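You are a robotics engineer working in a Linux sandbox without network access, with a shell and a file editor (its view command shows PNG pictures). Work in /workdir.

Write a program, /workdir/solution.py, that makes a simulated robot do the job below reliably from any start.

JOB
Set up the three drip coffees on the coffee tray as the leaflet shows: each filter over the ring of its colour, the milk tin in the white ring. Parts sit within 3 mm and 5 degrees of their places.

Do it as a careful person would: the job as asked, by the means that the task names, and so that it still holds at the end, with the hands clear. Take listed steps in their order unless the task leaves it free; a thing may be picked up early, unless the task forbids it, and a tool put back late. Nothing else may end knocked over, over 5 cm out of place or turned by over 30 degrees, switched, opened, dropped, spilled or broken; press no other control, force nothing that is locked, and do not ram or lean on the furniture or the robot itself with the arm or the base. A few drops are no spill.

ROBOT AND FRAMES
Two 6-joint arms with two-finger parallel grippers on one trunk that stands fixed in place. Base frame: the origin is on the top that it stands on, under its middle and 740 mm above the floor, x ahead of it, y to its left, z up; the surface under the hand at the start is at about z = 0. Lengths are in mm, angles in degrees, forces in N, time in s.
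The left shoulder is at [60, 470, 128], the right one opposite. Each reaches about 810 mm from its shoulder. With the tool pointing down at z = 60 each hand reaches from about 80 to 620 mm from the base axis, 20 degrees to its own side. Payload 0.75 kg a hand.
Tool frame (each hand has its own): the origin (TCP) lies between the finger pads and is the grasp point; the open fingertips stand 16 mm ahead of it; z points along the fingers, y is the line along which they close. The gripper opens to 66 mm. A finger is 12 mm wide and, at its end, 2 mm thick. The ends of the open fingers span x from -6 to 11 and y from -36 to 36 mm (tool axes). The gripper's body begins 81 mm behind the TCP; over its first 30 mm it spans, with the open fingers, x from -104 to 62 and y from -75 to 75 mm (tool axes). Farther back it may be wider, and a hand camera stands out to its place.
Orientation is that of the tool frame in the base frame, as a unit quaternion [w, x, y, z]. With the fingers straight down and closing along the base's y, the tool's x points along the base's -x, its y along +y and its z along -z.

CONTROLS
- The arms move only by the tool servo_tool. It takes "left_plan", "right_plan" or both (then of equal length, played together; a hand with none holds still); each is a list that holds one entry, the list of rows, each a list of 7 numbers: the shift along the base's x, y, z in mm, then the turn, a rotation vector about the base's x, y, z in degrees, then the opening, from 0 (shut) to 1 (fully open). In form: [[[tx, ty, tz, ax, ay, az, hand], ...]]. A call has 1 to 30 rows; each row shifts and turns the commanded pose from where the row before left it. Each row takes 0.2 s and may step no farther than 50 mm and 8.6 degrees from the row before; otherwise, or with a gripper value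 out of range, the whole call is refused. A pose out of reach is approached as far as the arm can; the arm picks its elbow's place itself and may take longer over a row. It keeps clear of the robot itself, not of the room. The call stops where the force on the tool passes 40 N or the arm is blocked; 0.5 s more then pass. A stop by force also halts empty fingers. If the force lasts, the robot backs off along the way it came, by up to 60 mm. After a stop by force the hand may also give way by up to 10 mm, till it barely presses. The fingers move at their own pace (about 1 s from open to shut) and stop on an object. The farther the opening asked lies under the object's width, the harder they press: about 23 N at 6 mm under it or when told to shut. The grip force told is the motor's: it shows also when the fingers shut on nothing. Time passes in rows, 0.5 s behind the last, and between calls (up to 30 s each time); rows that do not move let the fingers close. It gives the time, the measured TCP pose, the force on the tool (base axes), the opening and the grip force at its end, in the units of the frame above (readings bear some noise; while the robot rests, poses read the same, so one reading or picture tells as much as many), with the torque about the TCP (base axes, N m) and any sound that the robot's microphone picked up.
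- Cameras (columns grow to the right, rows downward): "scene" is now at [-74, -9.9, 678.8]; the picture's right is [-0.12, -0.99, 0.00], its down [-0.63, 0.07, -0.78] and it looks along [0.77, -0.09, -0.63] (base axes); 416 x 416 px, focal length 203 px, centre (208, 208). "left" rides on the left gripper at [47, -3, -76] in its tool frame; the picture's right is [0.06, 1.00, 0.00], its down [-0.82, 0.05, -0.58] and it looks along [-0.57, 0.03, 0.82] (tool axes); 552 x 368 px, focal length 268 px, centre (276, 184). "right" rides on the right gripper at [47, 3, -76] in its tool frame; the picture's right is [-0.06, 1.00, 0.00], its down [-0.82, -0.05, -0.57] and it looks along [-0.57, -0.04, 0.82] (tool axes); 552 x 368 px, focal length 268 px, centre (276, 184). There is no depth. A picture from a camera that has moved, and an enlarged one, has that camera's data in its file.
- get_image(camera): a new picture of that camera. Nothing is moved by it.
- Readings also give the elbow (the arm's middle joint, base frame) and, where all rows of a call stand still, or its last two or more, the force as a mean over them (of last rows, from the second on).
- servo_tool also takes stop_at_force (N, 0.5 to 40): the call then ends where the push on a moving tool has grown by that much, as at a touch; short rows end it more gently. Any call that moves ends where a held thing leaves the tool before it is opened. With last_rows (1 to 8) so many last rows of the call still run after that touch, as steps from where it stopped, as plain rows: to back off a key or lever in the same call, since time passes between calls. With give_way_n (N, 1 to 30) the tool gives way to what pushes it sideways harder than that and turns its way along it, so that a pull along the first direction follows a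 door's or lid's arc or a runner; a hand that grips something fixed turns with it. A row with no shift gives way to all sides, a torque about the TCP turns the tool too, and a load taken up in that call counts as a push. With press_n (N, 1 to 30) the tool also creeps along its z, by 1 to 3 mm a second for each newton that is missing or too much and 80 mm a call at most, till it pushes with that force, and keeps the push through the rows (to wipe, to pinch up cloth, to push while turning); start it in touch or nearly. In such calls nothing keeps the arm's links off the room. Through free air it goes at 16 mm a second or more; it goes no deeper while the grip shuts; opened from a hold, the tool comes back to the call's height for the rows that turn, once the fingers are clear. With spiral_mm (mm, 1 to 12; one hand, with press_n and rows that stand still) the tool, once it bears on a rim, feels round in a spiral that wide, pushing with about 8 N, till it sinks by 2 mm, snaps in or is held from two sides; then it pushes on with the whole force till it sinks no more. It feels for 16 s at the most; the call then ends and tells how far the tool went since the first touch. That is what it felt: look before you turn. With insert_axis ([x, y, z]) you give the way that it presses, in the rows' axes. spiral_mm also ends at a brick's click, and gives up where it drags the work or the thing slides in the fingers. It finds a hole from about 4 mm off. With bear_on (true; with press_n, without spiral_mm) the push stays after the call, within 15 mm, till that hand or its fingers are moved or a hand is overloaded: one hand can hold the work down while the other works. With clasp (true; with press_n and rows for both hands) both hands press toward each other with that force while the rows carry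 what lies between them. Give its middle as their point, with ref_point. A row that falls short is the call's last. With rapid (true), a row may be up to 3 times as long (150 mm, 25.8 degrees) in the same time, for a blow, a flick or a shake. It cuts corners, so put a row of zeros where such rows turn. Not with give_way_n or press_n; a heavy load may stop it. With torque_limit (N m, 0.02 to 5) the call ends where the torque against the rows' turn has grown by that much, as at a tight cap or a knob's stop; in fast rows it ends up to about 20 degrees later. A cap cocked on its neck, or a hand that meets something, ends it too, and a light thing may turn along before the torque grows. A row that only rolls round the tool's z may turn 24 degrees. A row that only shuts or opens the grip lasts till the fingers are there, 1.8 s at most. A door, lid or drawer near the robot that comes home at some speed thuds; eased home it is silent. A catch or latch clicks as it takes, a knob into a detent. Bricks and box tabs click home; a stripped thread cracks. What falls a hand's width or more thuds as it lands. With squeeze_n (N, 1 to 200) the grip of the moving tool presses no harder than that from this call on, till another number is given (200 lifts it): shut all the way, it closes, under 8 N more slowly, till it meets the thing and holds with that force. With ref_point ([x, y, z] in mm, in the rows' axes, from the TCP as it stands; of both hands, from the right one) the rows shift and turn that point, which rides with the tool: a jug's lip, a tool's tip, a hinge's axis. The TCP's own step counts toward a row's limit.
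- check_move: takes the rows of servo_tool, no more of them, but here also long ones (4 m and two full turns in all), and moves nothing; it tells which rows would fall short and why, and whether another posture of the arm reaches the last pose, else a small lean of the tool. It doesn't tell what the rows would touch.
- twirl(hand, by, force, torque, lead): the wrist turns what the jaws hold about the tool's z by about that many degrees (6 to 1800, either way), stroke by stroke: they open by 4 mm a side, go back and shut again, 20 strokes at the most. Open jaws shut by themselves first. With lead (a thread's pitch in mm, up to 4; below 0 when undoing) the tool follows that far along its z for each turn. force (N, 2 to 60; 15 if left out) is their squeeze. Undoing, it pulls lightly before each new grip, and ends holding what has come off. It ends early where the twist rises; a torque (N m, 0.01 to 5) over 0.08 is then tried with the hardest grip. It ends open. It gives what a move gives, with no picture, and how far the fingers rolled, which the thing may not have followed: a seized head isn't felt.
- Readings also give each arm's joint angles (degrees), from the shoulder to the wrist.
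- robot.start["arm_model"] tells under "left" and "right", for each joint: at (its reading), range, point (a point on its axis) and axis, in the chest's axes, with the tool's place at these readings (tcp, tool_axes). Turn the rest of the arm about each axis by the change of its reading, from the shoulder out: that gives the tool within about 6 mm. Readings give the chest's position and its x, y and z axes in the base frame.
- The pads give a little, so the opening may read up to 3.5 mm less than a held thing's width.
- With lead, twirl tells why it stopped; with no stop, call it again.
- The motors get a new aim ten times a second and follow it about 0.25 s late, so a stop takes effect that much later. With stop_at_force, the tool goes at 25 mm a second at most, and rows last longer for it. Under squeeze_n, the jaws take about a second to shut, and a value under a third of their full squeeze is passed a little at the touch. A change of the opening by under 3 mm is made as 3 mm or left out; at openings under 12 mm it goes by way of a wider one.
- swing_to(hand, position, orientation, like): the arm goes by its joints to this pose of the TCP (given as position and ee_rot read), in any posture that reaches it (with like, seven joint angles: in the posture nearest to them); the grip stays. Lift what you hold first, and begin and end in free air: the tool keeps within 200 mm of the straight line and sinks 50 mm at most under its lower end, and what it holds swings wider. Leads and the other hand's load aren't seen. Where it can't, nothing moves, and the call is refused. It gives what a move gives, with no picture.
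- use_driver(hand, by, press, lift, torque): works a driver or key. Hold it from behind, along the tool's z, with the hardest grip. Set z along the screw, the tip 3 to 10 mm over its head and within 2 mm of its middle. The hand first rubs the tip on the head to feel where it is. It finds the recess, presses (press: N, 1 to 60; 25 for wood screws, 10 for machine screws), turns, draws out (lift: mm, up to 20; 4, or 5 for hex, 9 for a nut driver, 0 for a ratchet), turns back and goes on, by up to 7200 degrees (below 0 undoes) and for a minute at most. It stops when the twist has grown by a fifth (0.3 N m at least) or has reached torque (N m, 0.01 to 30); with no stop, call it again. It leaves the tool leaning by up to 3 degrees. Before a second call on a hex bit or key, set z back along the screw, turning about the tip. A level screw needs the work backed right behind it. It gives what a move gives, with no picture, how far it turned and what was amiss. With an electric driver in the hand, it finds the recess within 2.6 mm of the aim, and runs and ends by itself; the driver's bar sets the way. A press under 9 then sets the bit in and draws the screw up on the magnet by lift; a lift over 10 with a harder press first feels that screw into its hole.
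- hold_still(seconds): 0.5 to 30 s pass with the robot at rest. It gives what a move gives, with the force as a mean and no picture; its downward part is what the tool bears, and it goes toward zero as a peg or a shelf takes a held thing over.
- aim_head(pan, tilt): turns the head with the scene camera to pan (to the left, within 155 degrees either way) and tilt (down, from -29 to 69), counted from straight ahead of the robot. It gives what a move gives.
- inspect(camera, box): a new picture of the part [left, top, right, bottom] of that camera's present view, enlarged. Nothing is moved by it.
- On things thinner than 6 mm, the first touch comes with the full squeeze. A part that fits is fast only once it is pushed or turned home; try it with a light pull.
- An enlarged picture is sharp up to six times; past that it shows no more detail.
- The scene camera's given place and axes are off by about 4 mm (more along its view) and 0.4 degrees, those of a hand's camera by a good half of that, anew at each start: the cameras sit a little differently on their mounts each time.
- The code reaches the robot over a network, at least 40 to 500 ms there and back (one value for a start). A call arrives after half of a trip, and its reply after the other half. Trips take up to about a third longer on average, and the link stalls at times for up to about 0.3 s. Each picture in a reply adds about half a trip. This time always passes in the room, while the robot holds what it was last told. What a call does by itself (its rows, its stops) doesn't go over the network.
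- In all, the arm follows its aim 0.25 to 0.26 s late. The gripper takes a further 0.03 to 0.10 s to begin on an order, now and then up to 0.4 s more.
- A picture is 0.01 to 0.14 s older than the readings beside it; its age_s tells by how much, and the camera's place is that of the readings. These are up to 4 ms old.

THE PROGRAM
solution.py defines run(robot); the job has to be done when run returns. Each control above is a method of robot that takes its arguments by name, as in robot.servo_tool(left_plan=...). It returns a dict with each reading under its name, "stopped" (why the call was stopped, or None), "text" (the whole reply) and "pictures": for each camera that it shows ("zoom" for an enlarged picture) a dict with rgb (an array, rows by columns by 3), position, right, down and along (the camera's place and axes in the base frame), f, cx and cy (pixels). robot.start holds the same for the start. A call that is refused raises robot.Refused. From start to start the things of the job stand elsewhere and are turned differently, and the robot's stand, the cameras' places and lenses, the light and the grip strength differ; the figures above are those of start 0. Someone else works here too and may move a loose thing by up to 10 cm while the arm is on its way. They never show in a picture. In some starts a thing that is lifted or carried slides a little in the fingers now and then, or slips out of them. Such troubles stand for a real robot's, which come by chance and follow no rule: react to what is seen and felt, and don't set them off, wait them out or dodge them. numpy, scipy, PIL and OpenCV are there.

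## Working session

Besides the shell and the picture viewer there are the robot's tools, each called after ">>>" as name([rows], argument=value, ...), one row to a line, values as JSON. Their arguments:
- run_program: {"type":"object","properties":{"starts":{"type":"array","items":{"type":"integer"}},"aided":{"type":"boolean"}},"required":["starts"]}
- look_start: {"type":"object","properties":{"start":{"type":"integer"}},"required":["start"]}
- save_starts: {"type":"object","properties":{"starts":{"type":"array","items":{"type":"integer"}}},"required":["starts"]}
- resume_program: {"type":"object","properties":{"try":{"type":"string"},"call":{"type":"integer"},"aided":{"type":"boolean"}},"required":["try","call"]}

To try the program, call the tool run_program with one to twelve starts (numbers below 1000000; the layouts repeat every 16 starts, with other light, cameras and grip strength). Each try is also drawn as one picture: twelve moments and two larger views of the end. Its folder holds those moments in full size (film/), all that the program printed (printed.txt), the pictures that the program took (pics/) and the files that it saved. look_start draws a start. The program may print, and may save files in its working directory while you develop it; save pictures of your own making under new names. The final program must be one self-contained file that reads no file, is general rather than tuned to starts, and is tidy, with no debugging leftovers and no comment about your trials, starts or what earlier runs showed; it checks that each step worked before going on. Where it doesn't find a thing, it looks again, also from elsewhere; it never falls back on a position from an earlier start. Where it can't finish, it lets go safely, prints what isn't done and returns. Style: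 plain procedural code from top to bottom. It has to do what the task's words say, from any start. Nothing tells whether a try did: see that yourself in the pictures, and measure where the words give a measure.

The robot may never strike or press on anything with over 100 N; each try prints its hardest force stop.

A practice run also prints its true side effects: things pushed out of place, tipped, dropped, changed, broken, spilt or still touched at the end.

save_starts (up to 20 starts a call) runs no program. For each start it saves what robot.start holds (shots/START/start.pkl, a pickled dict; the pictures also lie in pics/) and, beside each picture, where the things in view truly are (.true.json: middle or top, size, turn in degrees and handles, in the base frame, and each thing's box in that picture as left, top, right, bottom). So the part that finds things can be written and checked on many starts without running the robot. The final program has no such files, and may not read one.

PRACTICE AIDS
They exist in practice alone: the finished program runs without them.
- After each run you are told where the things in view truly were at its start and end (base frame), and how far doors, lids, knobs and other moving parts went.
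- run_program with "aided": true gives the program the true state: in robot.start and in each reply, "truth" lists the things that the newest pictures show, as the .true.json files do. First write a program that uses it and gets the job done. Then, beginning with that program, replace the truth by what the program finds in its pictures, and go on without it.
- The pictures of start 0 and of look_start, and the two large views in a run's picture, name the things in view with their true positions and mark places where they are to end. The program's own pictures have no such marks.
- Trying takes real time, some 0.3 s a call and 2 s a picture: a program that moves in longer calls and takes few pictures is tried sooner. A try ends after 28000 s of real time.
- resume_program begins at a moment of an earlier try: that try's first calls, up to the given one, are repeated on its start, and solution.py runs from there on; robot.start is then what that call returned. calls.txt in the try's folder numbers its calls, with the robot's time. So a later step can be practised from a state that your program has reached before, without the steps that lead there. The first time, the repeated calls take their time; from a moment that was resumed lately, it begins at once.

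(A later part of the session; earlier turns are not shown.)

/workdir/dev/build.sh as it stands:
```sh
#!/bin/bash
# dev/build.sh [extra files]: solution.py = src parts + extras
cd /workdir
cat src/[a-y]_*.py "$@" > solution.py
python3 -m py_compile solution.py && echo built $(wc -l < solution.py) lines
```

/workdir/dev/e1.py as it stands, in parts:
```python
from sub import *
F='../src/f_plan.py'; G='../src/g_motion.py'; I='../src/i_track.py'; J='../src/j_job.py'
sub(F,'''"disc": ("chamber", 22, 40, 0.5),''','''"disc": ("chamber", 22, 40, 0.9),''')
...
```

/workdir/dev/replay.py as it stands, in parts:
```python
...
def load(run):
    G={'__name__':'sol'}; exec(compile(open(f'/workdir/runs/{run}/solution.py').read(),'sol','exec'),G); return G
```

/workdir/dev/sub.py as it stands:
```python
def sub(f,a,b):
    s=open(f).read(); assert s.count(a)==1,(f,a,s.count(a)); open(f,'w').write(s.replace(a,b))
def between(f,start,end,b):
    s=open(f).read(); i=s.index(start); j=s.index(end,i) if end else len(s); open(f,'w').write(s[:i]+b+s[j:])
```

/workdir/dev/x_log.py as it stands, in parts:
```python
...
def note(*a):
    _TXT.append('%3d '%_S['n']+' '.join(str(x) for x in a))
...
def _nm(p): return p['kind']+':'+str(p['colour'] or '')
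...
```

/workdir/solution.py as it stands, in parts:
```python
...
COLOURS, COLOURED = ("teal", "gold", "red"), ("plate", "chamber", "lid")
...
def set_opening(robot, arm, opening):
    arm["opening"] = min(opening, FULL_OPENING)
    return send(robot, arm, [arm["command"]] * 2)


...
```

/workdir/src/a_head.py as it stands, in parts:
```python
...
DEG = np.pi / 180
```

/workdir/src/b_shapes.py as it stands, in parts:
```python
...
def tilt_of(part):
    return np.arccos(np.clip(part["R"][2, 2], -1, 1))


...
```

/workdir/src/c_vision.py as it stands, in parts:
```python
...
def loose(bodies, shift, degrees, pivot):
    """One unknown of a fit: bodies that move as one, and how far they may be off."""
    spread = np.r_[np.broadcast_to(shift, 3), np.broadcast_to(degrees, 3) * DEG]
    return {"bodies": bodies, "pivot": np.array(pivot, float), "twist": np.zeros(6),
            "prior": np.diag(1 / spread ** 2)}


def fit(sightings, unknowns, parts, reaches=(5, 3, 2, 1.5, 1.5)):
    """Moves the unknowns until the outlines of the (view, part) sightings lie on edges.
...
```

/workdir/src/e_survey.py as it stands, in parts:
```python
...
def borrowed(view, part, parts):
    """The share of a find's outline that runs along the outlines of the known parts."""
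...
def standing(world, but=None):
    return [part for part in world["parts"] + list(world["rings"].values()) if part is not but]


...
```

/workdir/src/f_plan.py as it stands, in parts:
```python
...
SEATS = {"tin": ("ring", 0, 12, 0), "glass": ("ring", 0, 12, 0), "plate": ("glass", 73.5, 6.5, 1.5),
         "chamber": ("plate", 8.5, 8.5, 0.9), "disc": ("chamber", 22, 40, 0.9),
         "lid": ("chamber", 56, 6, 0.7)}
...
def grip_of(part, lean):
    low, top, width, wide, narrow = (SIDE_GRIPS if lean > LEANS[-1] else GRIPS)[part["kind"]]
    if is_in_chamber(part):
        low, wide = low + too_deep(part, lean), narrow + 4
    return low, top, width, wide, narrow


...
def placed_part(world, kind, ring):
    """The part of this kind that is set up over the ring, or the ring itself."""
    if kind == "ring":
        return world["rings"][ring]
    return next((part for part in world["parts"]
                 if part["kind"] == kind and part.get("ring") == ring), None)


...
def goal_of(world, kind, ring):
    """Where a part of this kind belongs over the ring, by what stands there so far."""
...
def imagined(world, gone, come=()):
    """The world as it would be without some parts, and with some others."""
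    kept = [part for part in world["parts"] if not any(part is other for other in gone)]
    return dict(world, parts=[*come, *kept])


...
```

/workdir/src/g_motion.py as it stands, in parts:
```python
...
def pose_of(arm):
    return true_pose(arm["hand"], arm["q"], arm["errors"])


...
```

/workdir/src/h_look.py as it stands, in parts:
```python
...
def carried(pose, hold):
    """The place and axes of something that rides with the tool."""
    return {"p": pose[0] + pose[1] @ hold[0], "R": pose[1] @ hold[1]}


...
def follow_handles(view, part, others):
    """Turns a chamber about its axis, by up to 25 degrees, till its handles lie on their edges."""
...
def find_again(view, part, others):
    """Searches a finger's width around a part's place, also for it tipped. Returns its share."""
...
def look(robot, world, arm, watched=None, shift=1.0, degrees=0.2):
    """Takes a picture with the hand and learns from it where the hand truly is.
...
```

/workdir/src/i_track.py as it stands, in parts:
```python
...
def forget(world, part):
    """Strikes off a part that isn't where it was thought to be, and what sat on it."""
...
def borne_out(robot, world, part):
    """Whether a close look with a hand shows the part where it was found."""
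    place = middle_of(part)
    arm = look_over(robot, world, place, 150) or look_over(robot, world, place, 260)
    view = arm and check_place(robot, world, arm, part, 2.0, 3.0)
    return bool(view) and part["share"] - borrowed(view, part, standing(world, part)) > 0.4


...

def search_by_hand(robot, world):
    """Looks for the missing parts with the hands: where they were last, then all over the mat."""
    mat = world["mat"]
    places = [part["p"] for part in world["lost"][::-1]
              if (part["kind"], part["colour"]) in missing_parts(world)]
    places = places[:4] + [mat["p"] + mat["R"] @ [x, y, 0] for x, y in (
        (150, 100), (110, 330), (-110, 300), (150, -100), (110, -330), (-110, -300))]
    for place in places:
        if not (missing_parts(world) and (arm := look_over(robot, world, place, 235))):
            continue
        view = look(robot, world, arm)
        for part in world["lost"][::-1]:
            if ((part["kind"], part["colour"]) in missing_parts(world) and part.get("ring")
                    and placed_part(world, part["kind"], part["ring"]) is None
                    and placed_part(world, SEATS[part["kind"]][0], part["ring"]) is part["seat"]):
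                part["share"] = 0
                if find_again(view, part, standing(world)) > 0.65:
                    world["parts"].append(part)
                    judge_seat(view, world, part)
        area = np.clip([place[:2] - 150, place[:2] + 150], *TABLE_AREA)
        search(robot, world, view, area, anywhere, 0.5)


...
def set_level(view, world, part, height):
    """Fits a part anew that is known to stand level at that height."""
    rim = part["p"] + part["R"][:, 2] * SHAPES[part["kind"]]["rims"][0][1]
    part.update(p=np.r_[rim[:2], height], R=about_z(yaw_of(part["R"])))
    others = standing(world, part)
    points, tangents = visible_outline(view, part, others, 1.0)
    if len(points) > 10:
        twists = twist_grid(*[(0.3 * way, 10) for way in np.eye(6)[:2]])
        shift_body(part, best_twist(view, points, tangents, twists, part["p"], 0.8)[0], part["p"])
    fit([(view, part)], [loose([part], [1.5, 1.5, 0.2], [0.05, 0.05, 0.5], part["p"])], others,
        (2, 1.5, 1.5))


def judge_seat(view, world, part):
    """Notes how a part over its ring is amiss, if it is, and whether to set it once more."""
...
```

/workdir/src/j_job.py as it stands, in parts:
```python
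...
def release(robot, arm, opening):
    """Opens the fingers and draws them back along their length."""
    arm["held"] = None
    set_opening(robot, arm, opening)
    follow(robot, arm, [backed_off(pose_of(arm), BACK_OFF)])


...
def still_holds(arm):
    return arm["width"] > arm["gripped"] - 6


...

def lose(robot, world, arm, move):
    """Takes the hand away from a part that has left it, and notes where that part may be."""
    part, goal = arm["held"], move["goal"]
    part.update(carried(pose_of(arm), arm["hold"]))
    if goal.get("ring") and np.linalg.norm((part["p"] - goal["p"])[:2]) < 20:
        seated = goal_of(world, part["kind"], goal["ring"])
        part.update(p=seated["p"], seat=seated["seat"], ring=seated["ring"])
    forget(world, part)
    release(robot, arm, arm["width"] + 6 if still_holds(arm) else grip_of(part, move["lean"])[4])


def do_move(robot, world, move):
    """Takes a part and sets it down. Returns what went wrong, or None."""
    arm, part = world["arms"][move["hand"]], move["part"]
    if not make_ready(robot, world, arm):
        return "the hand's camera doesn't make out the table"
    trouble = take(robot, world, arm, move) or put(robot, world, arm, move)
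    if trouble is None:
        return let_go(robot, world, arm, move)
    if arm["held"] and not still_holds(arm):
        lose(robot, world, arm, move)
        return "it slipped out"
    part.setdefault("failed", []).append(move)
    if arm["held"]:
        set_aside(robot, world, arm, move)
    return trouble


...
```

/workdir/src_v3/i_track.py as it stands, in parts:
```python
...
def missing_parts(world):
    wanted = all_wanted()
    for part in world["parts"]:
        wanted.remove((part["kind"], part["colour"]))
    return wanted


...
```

```bash
cd /workdir/dev; cat > e2.py <<'E'
from sub import *
I='../src/i_track.py'; J='../src/j_job.py'
sub(I,'''    return bool(view) and part["share"] - borrowed(view, part, standing(world, part)) > 0.4
''','''    least = 0.4 if part["kind"] == "glass" else 0.55
    return bool(view) and part["share"] - borrowed(view, part, standing(world, part)) > least
''')
sub(I,'''def search_by_hand(robot, world):
''','''def search_seats(view, world):
    """Takes back the parts that were lost at their seats, if the view shows them there."""
    for part in world["lost"]:
        if ((part["kind"], part["colour"]) in missing_parts(world) and part.get("ring")
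                and placed_part(world, part["kind"], part["ring"]) is None
                and placed_part(world, SEATS[part["kind"]][0], part["ring"]) is part["seat"]):
            part["share"] = 0
            if find_again(view, part, standing(world)) > 0.65:
                world["parts"].append(part)
                judge_seat(view, world, part)


def search_by_hand(robot, world):
''')
between(I,'''        for part in world["lost"][::-1]:
            if ((part''','''        area = np.clip(''','''        search_seats(view, world)
''')
between(J,'def lose(','def do_move','''def lose(robot, world, arm, move):
    """Takes the hand away from a part that has left it, and looks whether it fell into its seat."""
    part, goal = arm["held"], move["goal"]
    part.update(carried(pose_of(arm), arm["hold"]))
    release(robot, arm, arm["width"] + 6 if still_holds(arm) else grip_of(part, move["lean"])[4])
    forget(world, part)
    if goal.get("ring") and np.linalg.norm((part["p"] - goal["p"])[:2]) < 20:
        seated = goal_of(world, part["kind"], goal["ring"])
        part.update(p=seated["p"], seat=seated["seat"], ring=seated["ring"])
        search_seats(look(robot, world, arm), world)


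''')
E
python e2.py; cat > t101.py <<'E'
# share that find_again gives for a part that is NOT yet in its seat (view: after the seat was set)
from lib import *
D=[d for p in('020','030') for d in pickle.load(open(f'/tmp/seat_{p}.pkl','rb'))]
nxt={'glass':'plate','plate':'chamber','chamber':'disc','disc':'lid'}; res={}
for d in D:
    if d['kind'] not in nxt: continue
    v=d['view']; v['tones']=cv2.GaussianBlur(v['rgb'].astype(np.float32),(0,0),0.6)
    g=goal_of(d['world'],nxt[d['kind']],d['ring']); g['share']=0
    res.setdefault(nxt[d['kind']],[]).append(find_again(v,g,standing(d['world'])))
for k,v in res.items(): print(k,len(v),np.sort(v)[::-1][:12].round(2))
E
OMP_NUM_THREADS=1 python t101.py
```

```text
plate 60 [0.64 0.63 0.61 0.61 0.6  0.6  0.6  0.59 0.58 0.58 0.57 0.56]
chamber 55 [0.59 0.56 0.53 0.52 0.   0.   0.   0.   0.   0.   0.   0.  ]
disc 58 [0.73 0.66 0.65 0.62 0.62 0.61 0.6  0.59 0.56 0.55 0.54 0.54]
lid 54 [0.67 0.64 0.61 0.61 0.59 0.58 0.58 0.58 0.57 0.56 0.55 0.55]
```

```bash
cd /workdir/dev; cat > t101.py <<'E'
# share that find_again gives for a part that is / is NOT in its seat
from lib import *
D=[d for p in('020','030') for d in pickle.load(open(f'/tmp/seat_{p}.pkl','rb'))]
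nxt={'glass':'plate','plate':'chamber','chamber':'disc','disc':'lid'}; res={}
for d in D:
    v=d['view']; v['tones']=cv2.GaussianBlur(v['rgb'].astype(np.float32),(0,0),0.6); w=d['world']
    if d['kind'] in nxt:
        g=goal_of(w,nxt[d['kind']],d['ring']); g['share']=0; p0=g['p'].copy(); s=find_again(v,g,standing(w))
        res.setdefault((nxt[d['kind']],'empty'),[]).append((s,s-borrowed(v,g,standing(w)) if s else 0,np.linalg.norm(g['p']-p0),tilt_of(g)/DEG))
    w=imagined(w,[d['part']]); g=goal_of(w,d['kind'],d['ring']); g['share']=0; p0=g['p'].copy(); s=find_again(v,g,standing(w))
    res.setdefault((d['kind'],'there'),[]).append((s,s-borrowed(v,g,standing(w)) if s else 0,np.linalg.norm(g['p']-p0),tilt_of(g)/DEG))
for k,v in sorted(res.items()):
    v=np.array(v); o=np.argsort(v[:,0]*(1 if k[1]=='there' else -1))[:8]
    print(k,len(v),'share',v[o,0],'off',v[o,2].round(),'tilt',v[o,3].round(),'| net',np.sort(v[:,1])[::1 if k[1]=='there' else -1][:8])
E
OMP_NUM_THREADS=1 python t101.py
```

```text
bash: 14372 Killed                     OMP_NUM_THREADS=1 python t101.py
```

```bash
cd /workdir/dev; sed -i "s/    v=d\['view'\];/    v=dict(d['view']);/" t101.py; OMP_NUM_THREADS=1 python t101.py
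```

```text
('chamber', 'empty') 55 share [0.59 0.56 0.53 0.52 0.   0.   0.   0.  ] off [20. 24. 15.  9.  0.  0.  0.  0.] tilt [14. 15.  7.  5.  0.  0.  0.  0.] | net [0.59 0.55 0.48 0.42 0.   0.   0.   0.  ]
('chamber', 'there') 58 share [0.59 0.63 0.64 0.67 0.68 0.7  0.71 0.72] off [11.  3.  3.  2.  2.  3.  3.  2.] tilt [7. 2. 1. 1. 2. 1. 1. 1.] | net [0.49 0.53 0.57 0.57 0.59 0.6  0.62 0.64]
('disc', 'empty') 58 share [0.73 0.66 0.65 0.62 0.62 0.61 0.6  0.59] off [14.  9.  6. 19. 13. 13. 15. 12.] tilt [20.  5. 14. 22.  9.  6. 15. 14.] | net [0.65 0.56 0.49 0.45 0.44 0.39 0.38 0.34]
('disc', 'there') 54 share [0.   0.51 0.54 0.56 0.57 0.62 0.63 0.64] off [ 0.  5.  3.  9. 20.  4.  6.  4.] tilt [ 0.  7.  6. 11. 24.  3.  3.  5.] | net [0.   0.46 0.47 0.54 0.57 0.62 0.63 0.64]
('glass', 'there') 60 share [0.56 0.56 0.57 0.58 0.59 0.6  0.6  0.61] off [ 9.  7. 10.  1.  0.  8. 10. 10.] tilt [4. 2. 3. 0. 0. 3. 4. 4.] | net [0.32 0.32 0.35 0.4  0.42 0.43 0.47 0.48]
('lid', 'empty') 54 share [0.67 0.64 0.61 0.61 0.59 0.58 0.58 0.58] off [10.  8.  9.  9. 10. 14.  4.  7.] tilt [2. 2. 1. 4. 5. 2. 4. 9.] | net [0.18 0.17 0.16 0.14 0.13 0.13 0.13 0.11]
('lid', 'there') 38 share [0.69 0.71 0.72 0.73 0.73 0.73 0.74 0.74] off [1. 1. 1. 1. 1. 0. 0. 1.] tilt [2. 2. 2. 2. 2. 2. 2. 2.] | net [0.45 0.49 0.49 0.5  0.51 0.52 0.52 0.53]
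('plate', 'empty') 60 share [0.64 0.63 0.61 0.61 0.6  0.6  0.6  0.59] off [7. 7. 7. 7. 7. 7. 8. 6.] tilt [1. 1. 1. 1. 1. 1. 0. 1.] | net [0.1  0.07 0.07 0.04 0.04 0.04 0.04 0.03]
('plate', 'there') 55 share [0.   0.   0.   0.   0.   0.   0.5  0.51] off [ 0.  0.  0.  0.  0.  0. 11. 11.] tilt [ 0.  0.  0.  0.  0.  0. 18. 12.] | net [0.   0.   0.   0.   0.   0.   0.13 0.17]
```

```bash
cd /workdir/dev; python - <<'E'
from sub import *
sub('../src/i_track.py','''    fit([(view, part)], [loose([part], [1.5, 1.5, 0.2], [0.05, 0.05, 0.5], part["p"])], others,
        (2, 1.5, 1.5))
''','''    unknown = loose([part], [1.5, 1.5, 0.2], [0.05, 0.05, 0.5], part["p"])
    return fit([(view, part)], [unknown], others, (2, 1.5, 1.5))[0][0]
''')
sub('../src/i_track.py','''    """Fits a part anew that is known to stand level at that height."""''','''    """Fits a part as standing level at that height. Returns the share of its outline found."""''')
E
sed "s/s=find_again(v,g,standing(w))/s=set_level(v,w,g,g['p'][2])/g" t101.py > t102.py; OMP_NUM_THREADS=1 python t102.py
```

```text
('chamber', 'empty') 55 share [0.58 0.48 0.48 0.47 0.47 0.4  0.4  0.39] off [4. 4. 3. 4. 3. 4. 3. 3.] tilt [0. 0. 0. 0. 0. 0. 0. 0.] | net [0.58 0.48 0.47 0.47 0.46 0.37 0.36 0.36]
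('chamber', 'there') 58 share [0.68 0.72 0.73 0.74 0.76 0.78 0.8  0.81] off [1. 1. 1. 0. 1. 0. 0. 1.] tilt [0. 0. 0. 0. 0. 0. 0. 0.] | net [0.59 0.63 0.63 0.66 0.68 0.69 0.69 0.69]
('disc', 'empty') 58 share [0.49 0.47 0.46 0.45 0.43 0.43 0.43 0.43] off [1. 2. 2. 1. 1. 2. 1. 1.] tilt [0. 0. 0. 0. 0. 0. 0. 0.] | net [0.49 0.46 0.45 0.43 0.43 0.43 0.42 0.42]
('disc', 'there') 54 share [0.61 0.63 0.7  0.71 0.76 0.8  0.81 0.81] off [2. 1. 1. 1. 1. 1. 2. 2.] tilt [0. 0. 0. 0. 0. 0. 0. 0.] | net [0.59 0.63 0.7  0.71 0.76 0.78 0.78 0.8 ]
('glass', 'there') 60 share [0.57 0.59 0.62 0.63 0.63 0.65 0.65 0.69] off [0. 0. 1. 0. 1. 1. 1. 1.] tilt [0. 0. 0. 0. 0. 0. 0. 0.] | net [0.33 0.34 0.35 0.4  0.43 0.44 0.48 0.49]
('lid', 'empty') 54 share [0.52 0.52 0.51 0.51 0.51 0.5  0.48 0.47] off [1. 1. 3. 1. 3. 3. 4. 1.] tilt [0. 0. 0. 0. 0. 0. 0. 0.] | net [0.18 0.17 0.16 0.15 0.15 0.14 0.13 0.13]
('lid', 'there') 38 share [0.63 0.68 0.7  0.73 0.74 0.74 0.74 0.74] off [2. 2. 0. 1. 1. 1. 0. 0.] tilt [0. 0. 0. 0. 0. 0. 0. 0.] | net [0.34 0.42 0.45 0.46 0.47 0.48 0.48 0.48]
('plate', 'empty') 60 share [0.44 0.43 0.42 0.42 0.42 0.42 0.41 0.41] off [4. 2. 3. 3. 4. 3. 4. 4.] tilt [0. 0. 0. 0. 0. 0. 0. 0.] | net [0.23 0.22 0.17 0.16 0.15 0.15 0.15 0.15]
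('plate', 'there') 55 share [0.59 0.6  0.66 0.69 0.72 0.72 0.73 0.74] off [0. 2. 0. 0. 0. 1. 1. 1.] tilt [0. 0. 0. 0. 0. 0. 0. 0.] | net [0.4  0.4  0.5  0.51 0.52 0.53 0.54 0.54]
```

```bash
cd /workdir/dev; python - <<'E'
from sub import *
I='../src/i_track.py'; J='../src/j_job.py'
sub(I,'''    return fit([(view, part)], [unknown], others, (2, 1.5, 1.5))[0][0]
''','''    share, count = fit([(view, part)], [unknown], others, (2, 1.5, 1.5))[0]
    return share * min(1, count / 20)
''')
between(I,'def search_seats(','def search_by_hand','''def search_seats(view, world):
    """Takes back the parts that were lost at their seats, if the view shows them there."""
    for part in world["lost"]:
        kind, ring = part["kind"], part.get("ring")
        if not (ring and (kind, part["colour"]) in missing_parts(world)
                and placed_part(world, kind, ring) is None
                and placed_part(world, SEATS[kind][0], ring) is part["seat"]):
            continue
        guess = dict(part, p=goal_of(world, kind, ring)["p"], share=0)
        if (set_level(view, world, guess, guess["p"][2]) > 0.6
                or find_again(view, guess, standing(world)) > 0.75):
            if kind == "chamber":
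                follow_handles(view, guess, standing(world))
            part.update(guess)
            world["parts"].append(part)
            judge_seat(view, world, part)


''')
sub(J,'''        seated = goal_of(world, part["kind"], goal["ring"])
        part.update(p=seated["p"], seat=seated["seat"], ring=seated["ring"])
''','''        part.update(seat=goal["seat"], ring=goal["ring"])
''')
E
OMP_NUM_THREADS=1 python t102.py | cut -c1-90; cat x_drop.py | head -40
```

```text
('chamber', 'empty') 55 share [0.58 0.48 0.48 0.47 0.47 0.4  0.4  0.39] off [4. 4. 3. 4. 3
('chamber', 'there') 58 share [0.68 0.72 0.73 0.74 0.76 0.78 0.8  0.81] off [1. 1. 1. 0. 1
('disc', 'empty') 58 share [0.49 0.47 0.46 0.45 0.43 0.43 0.43 0.43] off [1. 2. 2. 1. 1. 2
('disc', 'there') 54 share [0.61 0.63 0.7  0.71 0.76 0.8  0.81 0.81] off [2. 1. 1. 1. 1. 1
('glass', 'there') 60 share [0.57 0.59 0.62 0.63 0.63 0.65 0.65 0.69] off [0. 0. 1. 0. 1. 
('lid', 'empty') 54 share [0.52 0.52 0.51 0.51 0.51 0.5  0.48 0.47] off [1. 1. 3. 1. 3. 3.
('lid', 'there') 38 share [0.63 0.68 0.7  0.73 0.74 0.74 0.74 0.74] off [2. 2. 0. 1. 1. 1.
('plate', 'empty') 60 share [0.44 0.43 0.42 0.42 0.42 0.42 0.41 0.41] off [4. 2. 3. 3. 4. 
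('plate', 'there') 55 share [0.59 0.6  0.66 0.69 0.72 0.72 0.73 0.74] off [0. 2. 0. 0. 0. 


# ======== experiment: how parts come to rest after a fall
_look2=look
def look(robot,world,*a,**k):
    v=_look2(robot,world,*a,**k)
    for p in standing(world): p.pop('doubted',None)
    return v
def set_up(robot, world):
    rng=np.random.default_rng(int(abs(world['tray']['p'][0]*1000)))
    _S['world']=world
    for part in list(world['parts']):
        goal=dict(part,p=np.r_[part['p'][:2],8],R=about_z(yaw_of(part['R'])),seat=None,ring=None,failed=[])
        part['failed']=[dict(hand=h,lean=l*DEG,take=heading_of(h,part['p'])) for h in HANDS for l in (0,8)]
        move=best_move(world,part,goal,standing(world,part))
        if not move: continue
        for p in standing(world): p.pop('doubted',None)
        arm=world['arms'][move['hand']]
        if not make_ready(robot,world,arm): continue
        t=take(robot,world,arm,move)
        if t:
            note('TROUBLE',t)
            if arm['held']: release(robot,arm,66)
            continue
        h=rng.uniform(50,140); pose=raised(arm['hand'],pose_of(arm),pose_of(arm)[0][2]+h,0)
        tip=rng.uniform(10,45)*DEG*rng.choice([-1,1]); p2=(pose[0],turn(pose[1][:,1]*tip)@pose[1])
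        if reach_left(arm['hand'],p2)<5: tip=-tip; p2=(pose[0],turn(pose[1][:,1]*tip)@pose[1])
        if reach_left(arm['hand'],p2)<5: tip=0; p2=pose
        follow(robot,arm,[pose,p2]); arm['held']=None; pose=p2
        arm['opening']=min(66,arm['width']+6)
        follow(robot,arm,[raised(arm['hand'],pose,pose[0][2]+40,20)])
        r=robot.hold_still(seconds=2)
        arm['opening']=66
        d=np.interp(np.linalg.norm((part['p']-SHOULDER[arm['hand']])[:2]),[310,480,640,760],[230,400,470,500])
        travel(robot,world,arm,overlooking(arm['hand'],part['p'],d,235),True)
        look(robot,world,arm)
        ts=[t for t in _LOG[-1][2].get('truth',[]) if part['kind'] in t['name'].split() and (part['colour'] or '') in t['name']]
        t=min(ts,key=lambda t:np.linalg.norm(np.array(t['centre'])-part['p']),default=None)
        note('DROP',_nm(part),part['p'].round(),'h %.0f lean %.0f tip %.0f'%(h+16,move['lean']/DEG,tip/DEG),t and (t['centre'],t['tilt'],t['yaw']))
        if t: part['p']=np.r_[t['centre'][:2],8.]; part['R']=np.eye(3)
```

```bash
cd /workdir; cat > dev/x_slip.py <<'E'


# ======== experiment: re-take some parts and let them fall back over their seats
_js=judge_seat; _tk=take; _ss=search_seats
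_rng=np.random.default_rng(); _TODO={(k,r) for k in ('glass','plate','chamber','disc','lid') for r in _rng.choice(COLOURS,2 if k=='disc' else 1,replace=False)}|{('tin','white')}
def judge_seat(view,world,p):
    _js(view,world,p)
    if (p['kind'],p['ring']) in _TODO: _TODO.discard((p['kind'],p['ring'])); p['again']=True; p['test']=True
def take(robot,world,arm,move):
    t=_tk(robot,world,arm,move)
    if t is None and move['part'].pop('test',False):
        note('TESTDROP'); set_opening(robot,arm,arm['width']+6); arm['gripped']=200; return 'test'
    return t
def search_seats(view,world):
    n=len(world['parts']); _ss(view,world); note('SEATS',[_nm(p) for p in world['parts'][n:]])
E
dev/build.sh dev/x_log.py dev/x_slip.py
```

```text
built 2669 lines
```

>>> run_program(starts=[100,105,110,131], aided=true)

```text
start 100: the program ran to its end; ended at 1525 s after 1049 calls; force stops 0; side effects: none; picture: runs/032_start100/film.png
truly, at the start (base frame, mm): coffee tray middle [482.0, -70.0, 21.0], turned 90.0 degrees; small drip glass middle [403.0, -458.0, 48.0], turned 119.0 degrees; red drip plate middle [502.0, -327.0, 17.0], turned 90.0 degrees; red filter chamber middle [397.0, 89.0, 39.0], turned 180.0 degrees; coffee press disc middle [486.0, -236.0, 24.0], turned -82.0 degrees; red filter lid middle [658.0, 106.0, 23.0], turned -149.0 degrees; small drip glass middle [361.0, -358.0, 48.0], turned 120.0 degrees; gold drip plate middle [502.0, 89.0, 17.0], turned 90.0 degrees; gold filter chamber middle [397.0, -229.0, 39.0], turned 180.0 degrees; coffee press disc middle [607.0, -327.0, 24.0], turned 90.0 degrees; small drip glass middle [346.0, 192.0, 48.0], turned 60.0 degrees; teal drip plate middle [667.0, -202.0, 15.0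], turned -26.0 degrees; teal filter chamber middle [518.0, -483.0, 36.0], turned -115.0 degrees; coffee press disc middle [672.0, 222.0, 22.0], turned 165.0 degrees; teal filter lid middle [502.0, 187.0, 23.0], turned 90.0 degrees; small milk tin middle [371.0, 305.0, 34.0], turned -22.0 degrees
truly, at the end (base frame, mm): coffee tray middle [482.0, -70.0, 21.0], turned 90.0 degrees; small drip glass middle [533.0, -121.0, 62.0], turned 157.0 degrees; red drip plate middle [430.0, -123.0, 105.0], turned 116.0 degrees; red filter chamber middle [430.0, -122.0, 135.0], turned -89.0 degrees; red filter lid middle [429.0, -122.0, 175.0], turned -176.0 degrees; small drip glass middle [429.0, -123.0, 62.0], turned 143.0 degrees; gold drip plate middle [431.0, -19.0, 105.0], turned 78.0 degrees; gold filter chamber middle [430.0, -19.0, 135.0], turned -90.0 degrees; gold filter lid middle [430.0, -18.0, 175.0], turned 44.0 degrees; small drip glass middle [431.0, -18.0, 62.0], turned 51.0 degrees; teal drip plate middle [533.0, -123.0, 105.0], turned -13.0 degrees; teal filter chamber middle [533.0, -123.0, 135.0], turned -89.0 degrees; teal filter lid middle [533.0, -124.0, 175.0], turned 58.0 degrees; orange t-shirt middle [313.0, 458.0, 32.0], its own corners (two of the hem, then the upper outer ends) [[317.0, 379.0, 1.0], [309.0, 451.0, 1.0], [411.0, 507.0, 1.0], [236.0, 403.0, 1.0]], the middle of its top edge [336.0, 542.0, 5.0], 20% lying open
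The tin: it slipped out.
The glass: it slipped out.
The teal plate: it slipped out.
The red chamber: it slipped out.
The disc: it slipped out.
The disc: it slipped out.
The teal lid: it slipped out.
The three coffees and the tin are set up.

start 105: the program ran to its end; ended at 1285 s after 925 calls; force stops 0; side effects: none; picture: runs/032_start105/film.png
truly, at the start (base frame, mm): coffee tray middle [482.0, -20.0, 21.0], turned 90.0 degrees; small drip glass middle [368.0, -454.0, 40.0], turned 47.0 degrees; red drip plate middle [482.0, -293.0, 17.0], turned 9.0 degrees; red filter chamber middle [400.0, 201.0, 39.0], turned 49.0 degrees; coffee press disc middle [680.0, -86.0, 20.0], turned 65.0 degrees; red filter lid middle [672.0, 66.0, 20.0], turned 70.0 degrees; small drip glass middle [387.0, -336.0, 48.0], turned 0.0 degrees; gold drip plate middle [502.0, 139.0, 17.0], turned 90.0 degrees; gold filter chamber middle [397.0, -179.0, 39.0], turned 180.0 degrees; coffee press disc middle [607.0, -277.0, 24.0], turned 90.0 degrees; small drip glass middle [558.0, 365.0, 48.0], turned -20.0 degrees; teal drip plate middle [607.0, -179.0, 17.0], turned 90.0 degrees; teal filter chamber middle [485.0, -416.0, 39.0], turned -169.0 degrees; coffee press disc middle [607.0, 237.0, 24.0], turned 90.0 degrees; teal filter lid middle [529.0, 250.0, 23.0], turned 148.0 degrees; small milk tin middle [362.0, 302.0, 34.0], turned 140.0 degrees
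truly, at the end (base frame, mm): coffee tray middle [482.0, -20.0, 21.0], turned 90.0 degrees; red drip plate middle [430.0, -73.0, 105.0], turned 33.0 degrees; red filter chamber middle [430.0, -71.0, 135.0], turned 89.0 degrees; red filter lid middle [429.0, -72.0, 175.0], turned 55.0 degrees; small drip glass middle [430.0, -71.0, 62.0], turned 26.0 degrees; gold drip plate middle [430.0, 32.0, 105.0], turned 74.0 degrees; gold filter chamber middle [431.0, 31.0, 135.0], turned -90.0 degrees; gold filter lid middle [432.0, 31.0, 175.0], turned 132.0 degrees; small drip glass middle [430.0, 32.0, 62.0], turned -58.0 degrees; teal drip plate middle [534.0, -71.0, 105.0], turned 101.0 degrees; teal filter chamber middle [535.0, -72.0, 135.0], turned -90.0 degrees; teal filter lid middle [535.0, -73.0, 175.0], turned 78.0 degrees; orange t-shirt middle [313.0, 508.0, 32.0], its own corners (two of the hem, then the upper outer ends) [[317.0, 429.0, 1.0], [309.0, 501.0, 1.0], [411.0, 557.0, 1.0], [236.0, 453.0, 1.0]], the middle of its top edge [336.0, 592.0, 5.0], 20% lying open
The tin: it slipped out.
The glass: it slipped out.
The gold plate: it slipped out.
The teal chamber: it slipped out.
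The disc: it slipped out.
The disc: it slipped out.
The gold lid: it slipped out.
The three coffees and the tin are set up.

start 110: the program ran to its end; ended at 1225 s after 957 calls; force stops 0; side effects: none; picture: runs/032_start110/film.png
truly, at the start (base frame, mm): coffee tray middle [487.0, -26.0, 21.0], turned 89.0 degrees; small drip glass middle [357.0, -396.0, 48.0], turned -137.0 degrees; red drip plate middle [503.0, -284.0, 17.0], turned 89.0 degrees; red filter chamber middle [405.0, 134.0, 39.0], turned 179.0 degrees; coffee press disc middle [677.0, -88.0, 22.0], turned -30.0 degrees; red filter lid middle [655.0, 41.0, 23.0], turned 22.0 degrees; small drip glass middle [408.0, -281.0, 48.0], turned 15.0 degrees; gold drip plate middle [510.0, 132.0, 17.0], turned 89.0 degrees; gold filter chamber middle [400.0, -184.0, 39.0], turned 179.0 degrees; coffee press disc middle [644.0, -333.0, 24.0], turned -139.0 degrees; gold filter lid middle [633.0, -427.0, 23.0], turned 44.0 degrees; small drip glass middle [372.0, 244.0, 48.0], turned -173.0 degrees; teal drip plate middle [610.0, -187.0, 17.0], turned 89.0 degrees; teal filter chamber middle [512.0, -450.0, 31.0], turned -45.0 degrees; coffee press disc middle [609.0, 307.0, 24.0], turned 172.0 degrees; teal filter lid middle [511.0, 230.0, 23.0], turned 89.0 degrees
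truly, at the end (base frame, mm): coffee tray middle [487.0, -26.0, 21.0], turned 89.0 degrees; small drip glass middle [435.0, -78.0, 62.0], turned -104.0 degrees; red drip plate middle [435.0, -77.0, 105.0], turned 113.0 degrees; red filter chamber middle [436.0, -77.0, 135.0], turned 90.0 degrees; red filter lid middle [435.0, -77.0, 175.0], turned 25.0 degrees; small drip glass middle [538.0, -79.0, 62.0], turned 26.0 degrees; gold drip plate middle [435.0, 26.0, 105.0], turned 74.0 degrees; gold filter chamber middle [436.0, 25.0, 135.0], turned -90.0 degrees; gold filter lid middle [436.0, 26.0, 175.0], turned 99.0 degrees; small drip glass middle [437.0, 26.0, 62.0], turned 174.0 degrees; teal drip plate middle [539.0, -79.0, 105.0], turned 100.0 degrees; teal filter chamber middle [539.0, -79.0, 135.0], turned -93.0 degrees; teal filter lid middle [538.0, -80.0, 175.0], turned 53.0 degrees; orange t-shirt middle [313.0, 508.0, 32.0], its own corners (two of the hem, then the upper outer ends) [[317.0, 429.0, 1.0], [309.0, 501.0, 1.0], [411.0, 557.0, 1.0], [236.0, 453.0, 1.0]], the middle of its top edge [336.0, 592.0, 5.0], 20% lying open
The tin: it slipped out.
The glass: it slipped out.
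The teal plate: it slipped out.
The gold plate: it slipped out.
The gold chamber: it slipped out.
The disc: it slipped out.
The disc: it slipped out.
The gold lid: it slipped out.
The three coffees and the tin are set up.

start 131: the program ran to its end; ended at 1119 s after 953 calls; force stops 0; side effects: none; picture: runs/032_start131/film.png
truly, at the start (base frame, mm): coffee tray middle [482.0, -20.0, 21.0], turned 90.0 degrees; small drip glass middle [458.0, -447.0, 40.0], turned -160.0 degrees; red drip plate middle [462.0, -307.0, 17.0], turned 85.0 degrees; red filter chamber middle [628.0, 148.0, 39.0], turned 130.0 degrees; coffee press disc middle [552.0, -188.0, 24.0], turned -23.0 degrees; red filter lid middle [649.0, 21.0, 23.0], turned -75.0 degrees; small drip glass middle [369.0, -280.0, 48.0], turned -101.0 degrees; gold drip plate middle [502.0, 139.0, 17.0], turned 90.0 degrees; gold filter chamber middle [397.0, -179.0, 39.0], turned 180.0 degrees; coffee press disc middle [594.0, -275.0, 24.0], turned 144.0 degrees; small drip glass middle [403.0, 211.0, 48.0], turned 3.0 degrees; teal drip plate middle [644.0, -110.0, 17.0], turned 95.0 degrees; teal filter chamber middle [533.0, -436.0, 36.0], turned -94.0 degrees; coffee press disc middle [646.0, 304.0, 24.0], turned -59.0 degrees; teal filter lid middle [502.0, 237.0, 23.0], turned 90.0 degrees; small milk tin middle [331.0, 344.0, 32.0], turned 76.0 degrees
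truly, at the end (base frame, mm): coffee tray middle [482.0, -20.0, 21.0], turned 90.0 degrees; small drip glass middle [534.0, -72.0, 62.0], turned -125.0 degrees; red drip plate middle [430.0, -72.0, 105.0], turned 110.0 degrees; red filter chamber middle [431.0, -71.0, 135.0], turned 88.0 degrees; red filter lid middle [431.0, -72.0, 175.0], turned -81.0 degrees; small drip glass middle [430.0, -73.0, 62.0], turned -85.0 degrees; gold drip plate middle [430.0, 32.0, 105.0], turned 77.0 degrees; gold filter chamber middle [431.0, 32.0, 135.0], turned -91.0 degrees; coffee press disc middle [432.0, -72.0, 142.0], turned 152.0 degrees; gold filter lid middle [432.0, 32.0, 175.0], turned 162.0 degrees; small drip glass middle [430.0, 33.0, 62.0], turned -10.0 degrees; teal drip plate middle [534.0, -72.0, 105.0], turned 70.0 degrees; teal filter chamber middle [534.0, -72.0, 135.0], turned -88.0 degrees; teal filter lid middle [534.0, -71.0, 175.0], turned 103.0 degrees; small milk tin middle [533.0, 32.0, 48.0], turned 45.0 degrees; orange t-shirt middle [313.0, 508.0, 32.0], its own corners (two of the hem, then the upper outer ends) [[317.0, 429.0, 1.0], [309.0, 501.0, 1.0], [411.0, 557.0, 1.0], [236.0, 453.0, 1.0]], the middle of its top edge [336.0, 592.0, 5.0], 20% lying open
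The tin: it slipped out.
The glass: it slipped out.
The teal plate: it slipped out.
The teal chamber: it slipped out.
The disc: it slipped out.
The disc: it slipped out.
The gold lid: it slipped out.
The three coffees and the tin are set up.
```

```bash
cd /workdir && ls && ls runs | tail -20
```

```text
__pycache__
dev
pics
runs
shots
solution.py
src
src_v0
src_v1
src_v2
src_v3
src_v4
src_v5
src_v6
src_v7
src_v8
start0
viz
029_start171
029_start172
030_start106
030_start109
030_start110
030_start132
030_start137
030_start161
030_start162
030_start168
031_start109
031_start110
031_start132
031_start161
031_start162
031_start168
032_start100
032_start105
032_start110
032_start131
```

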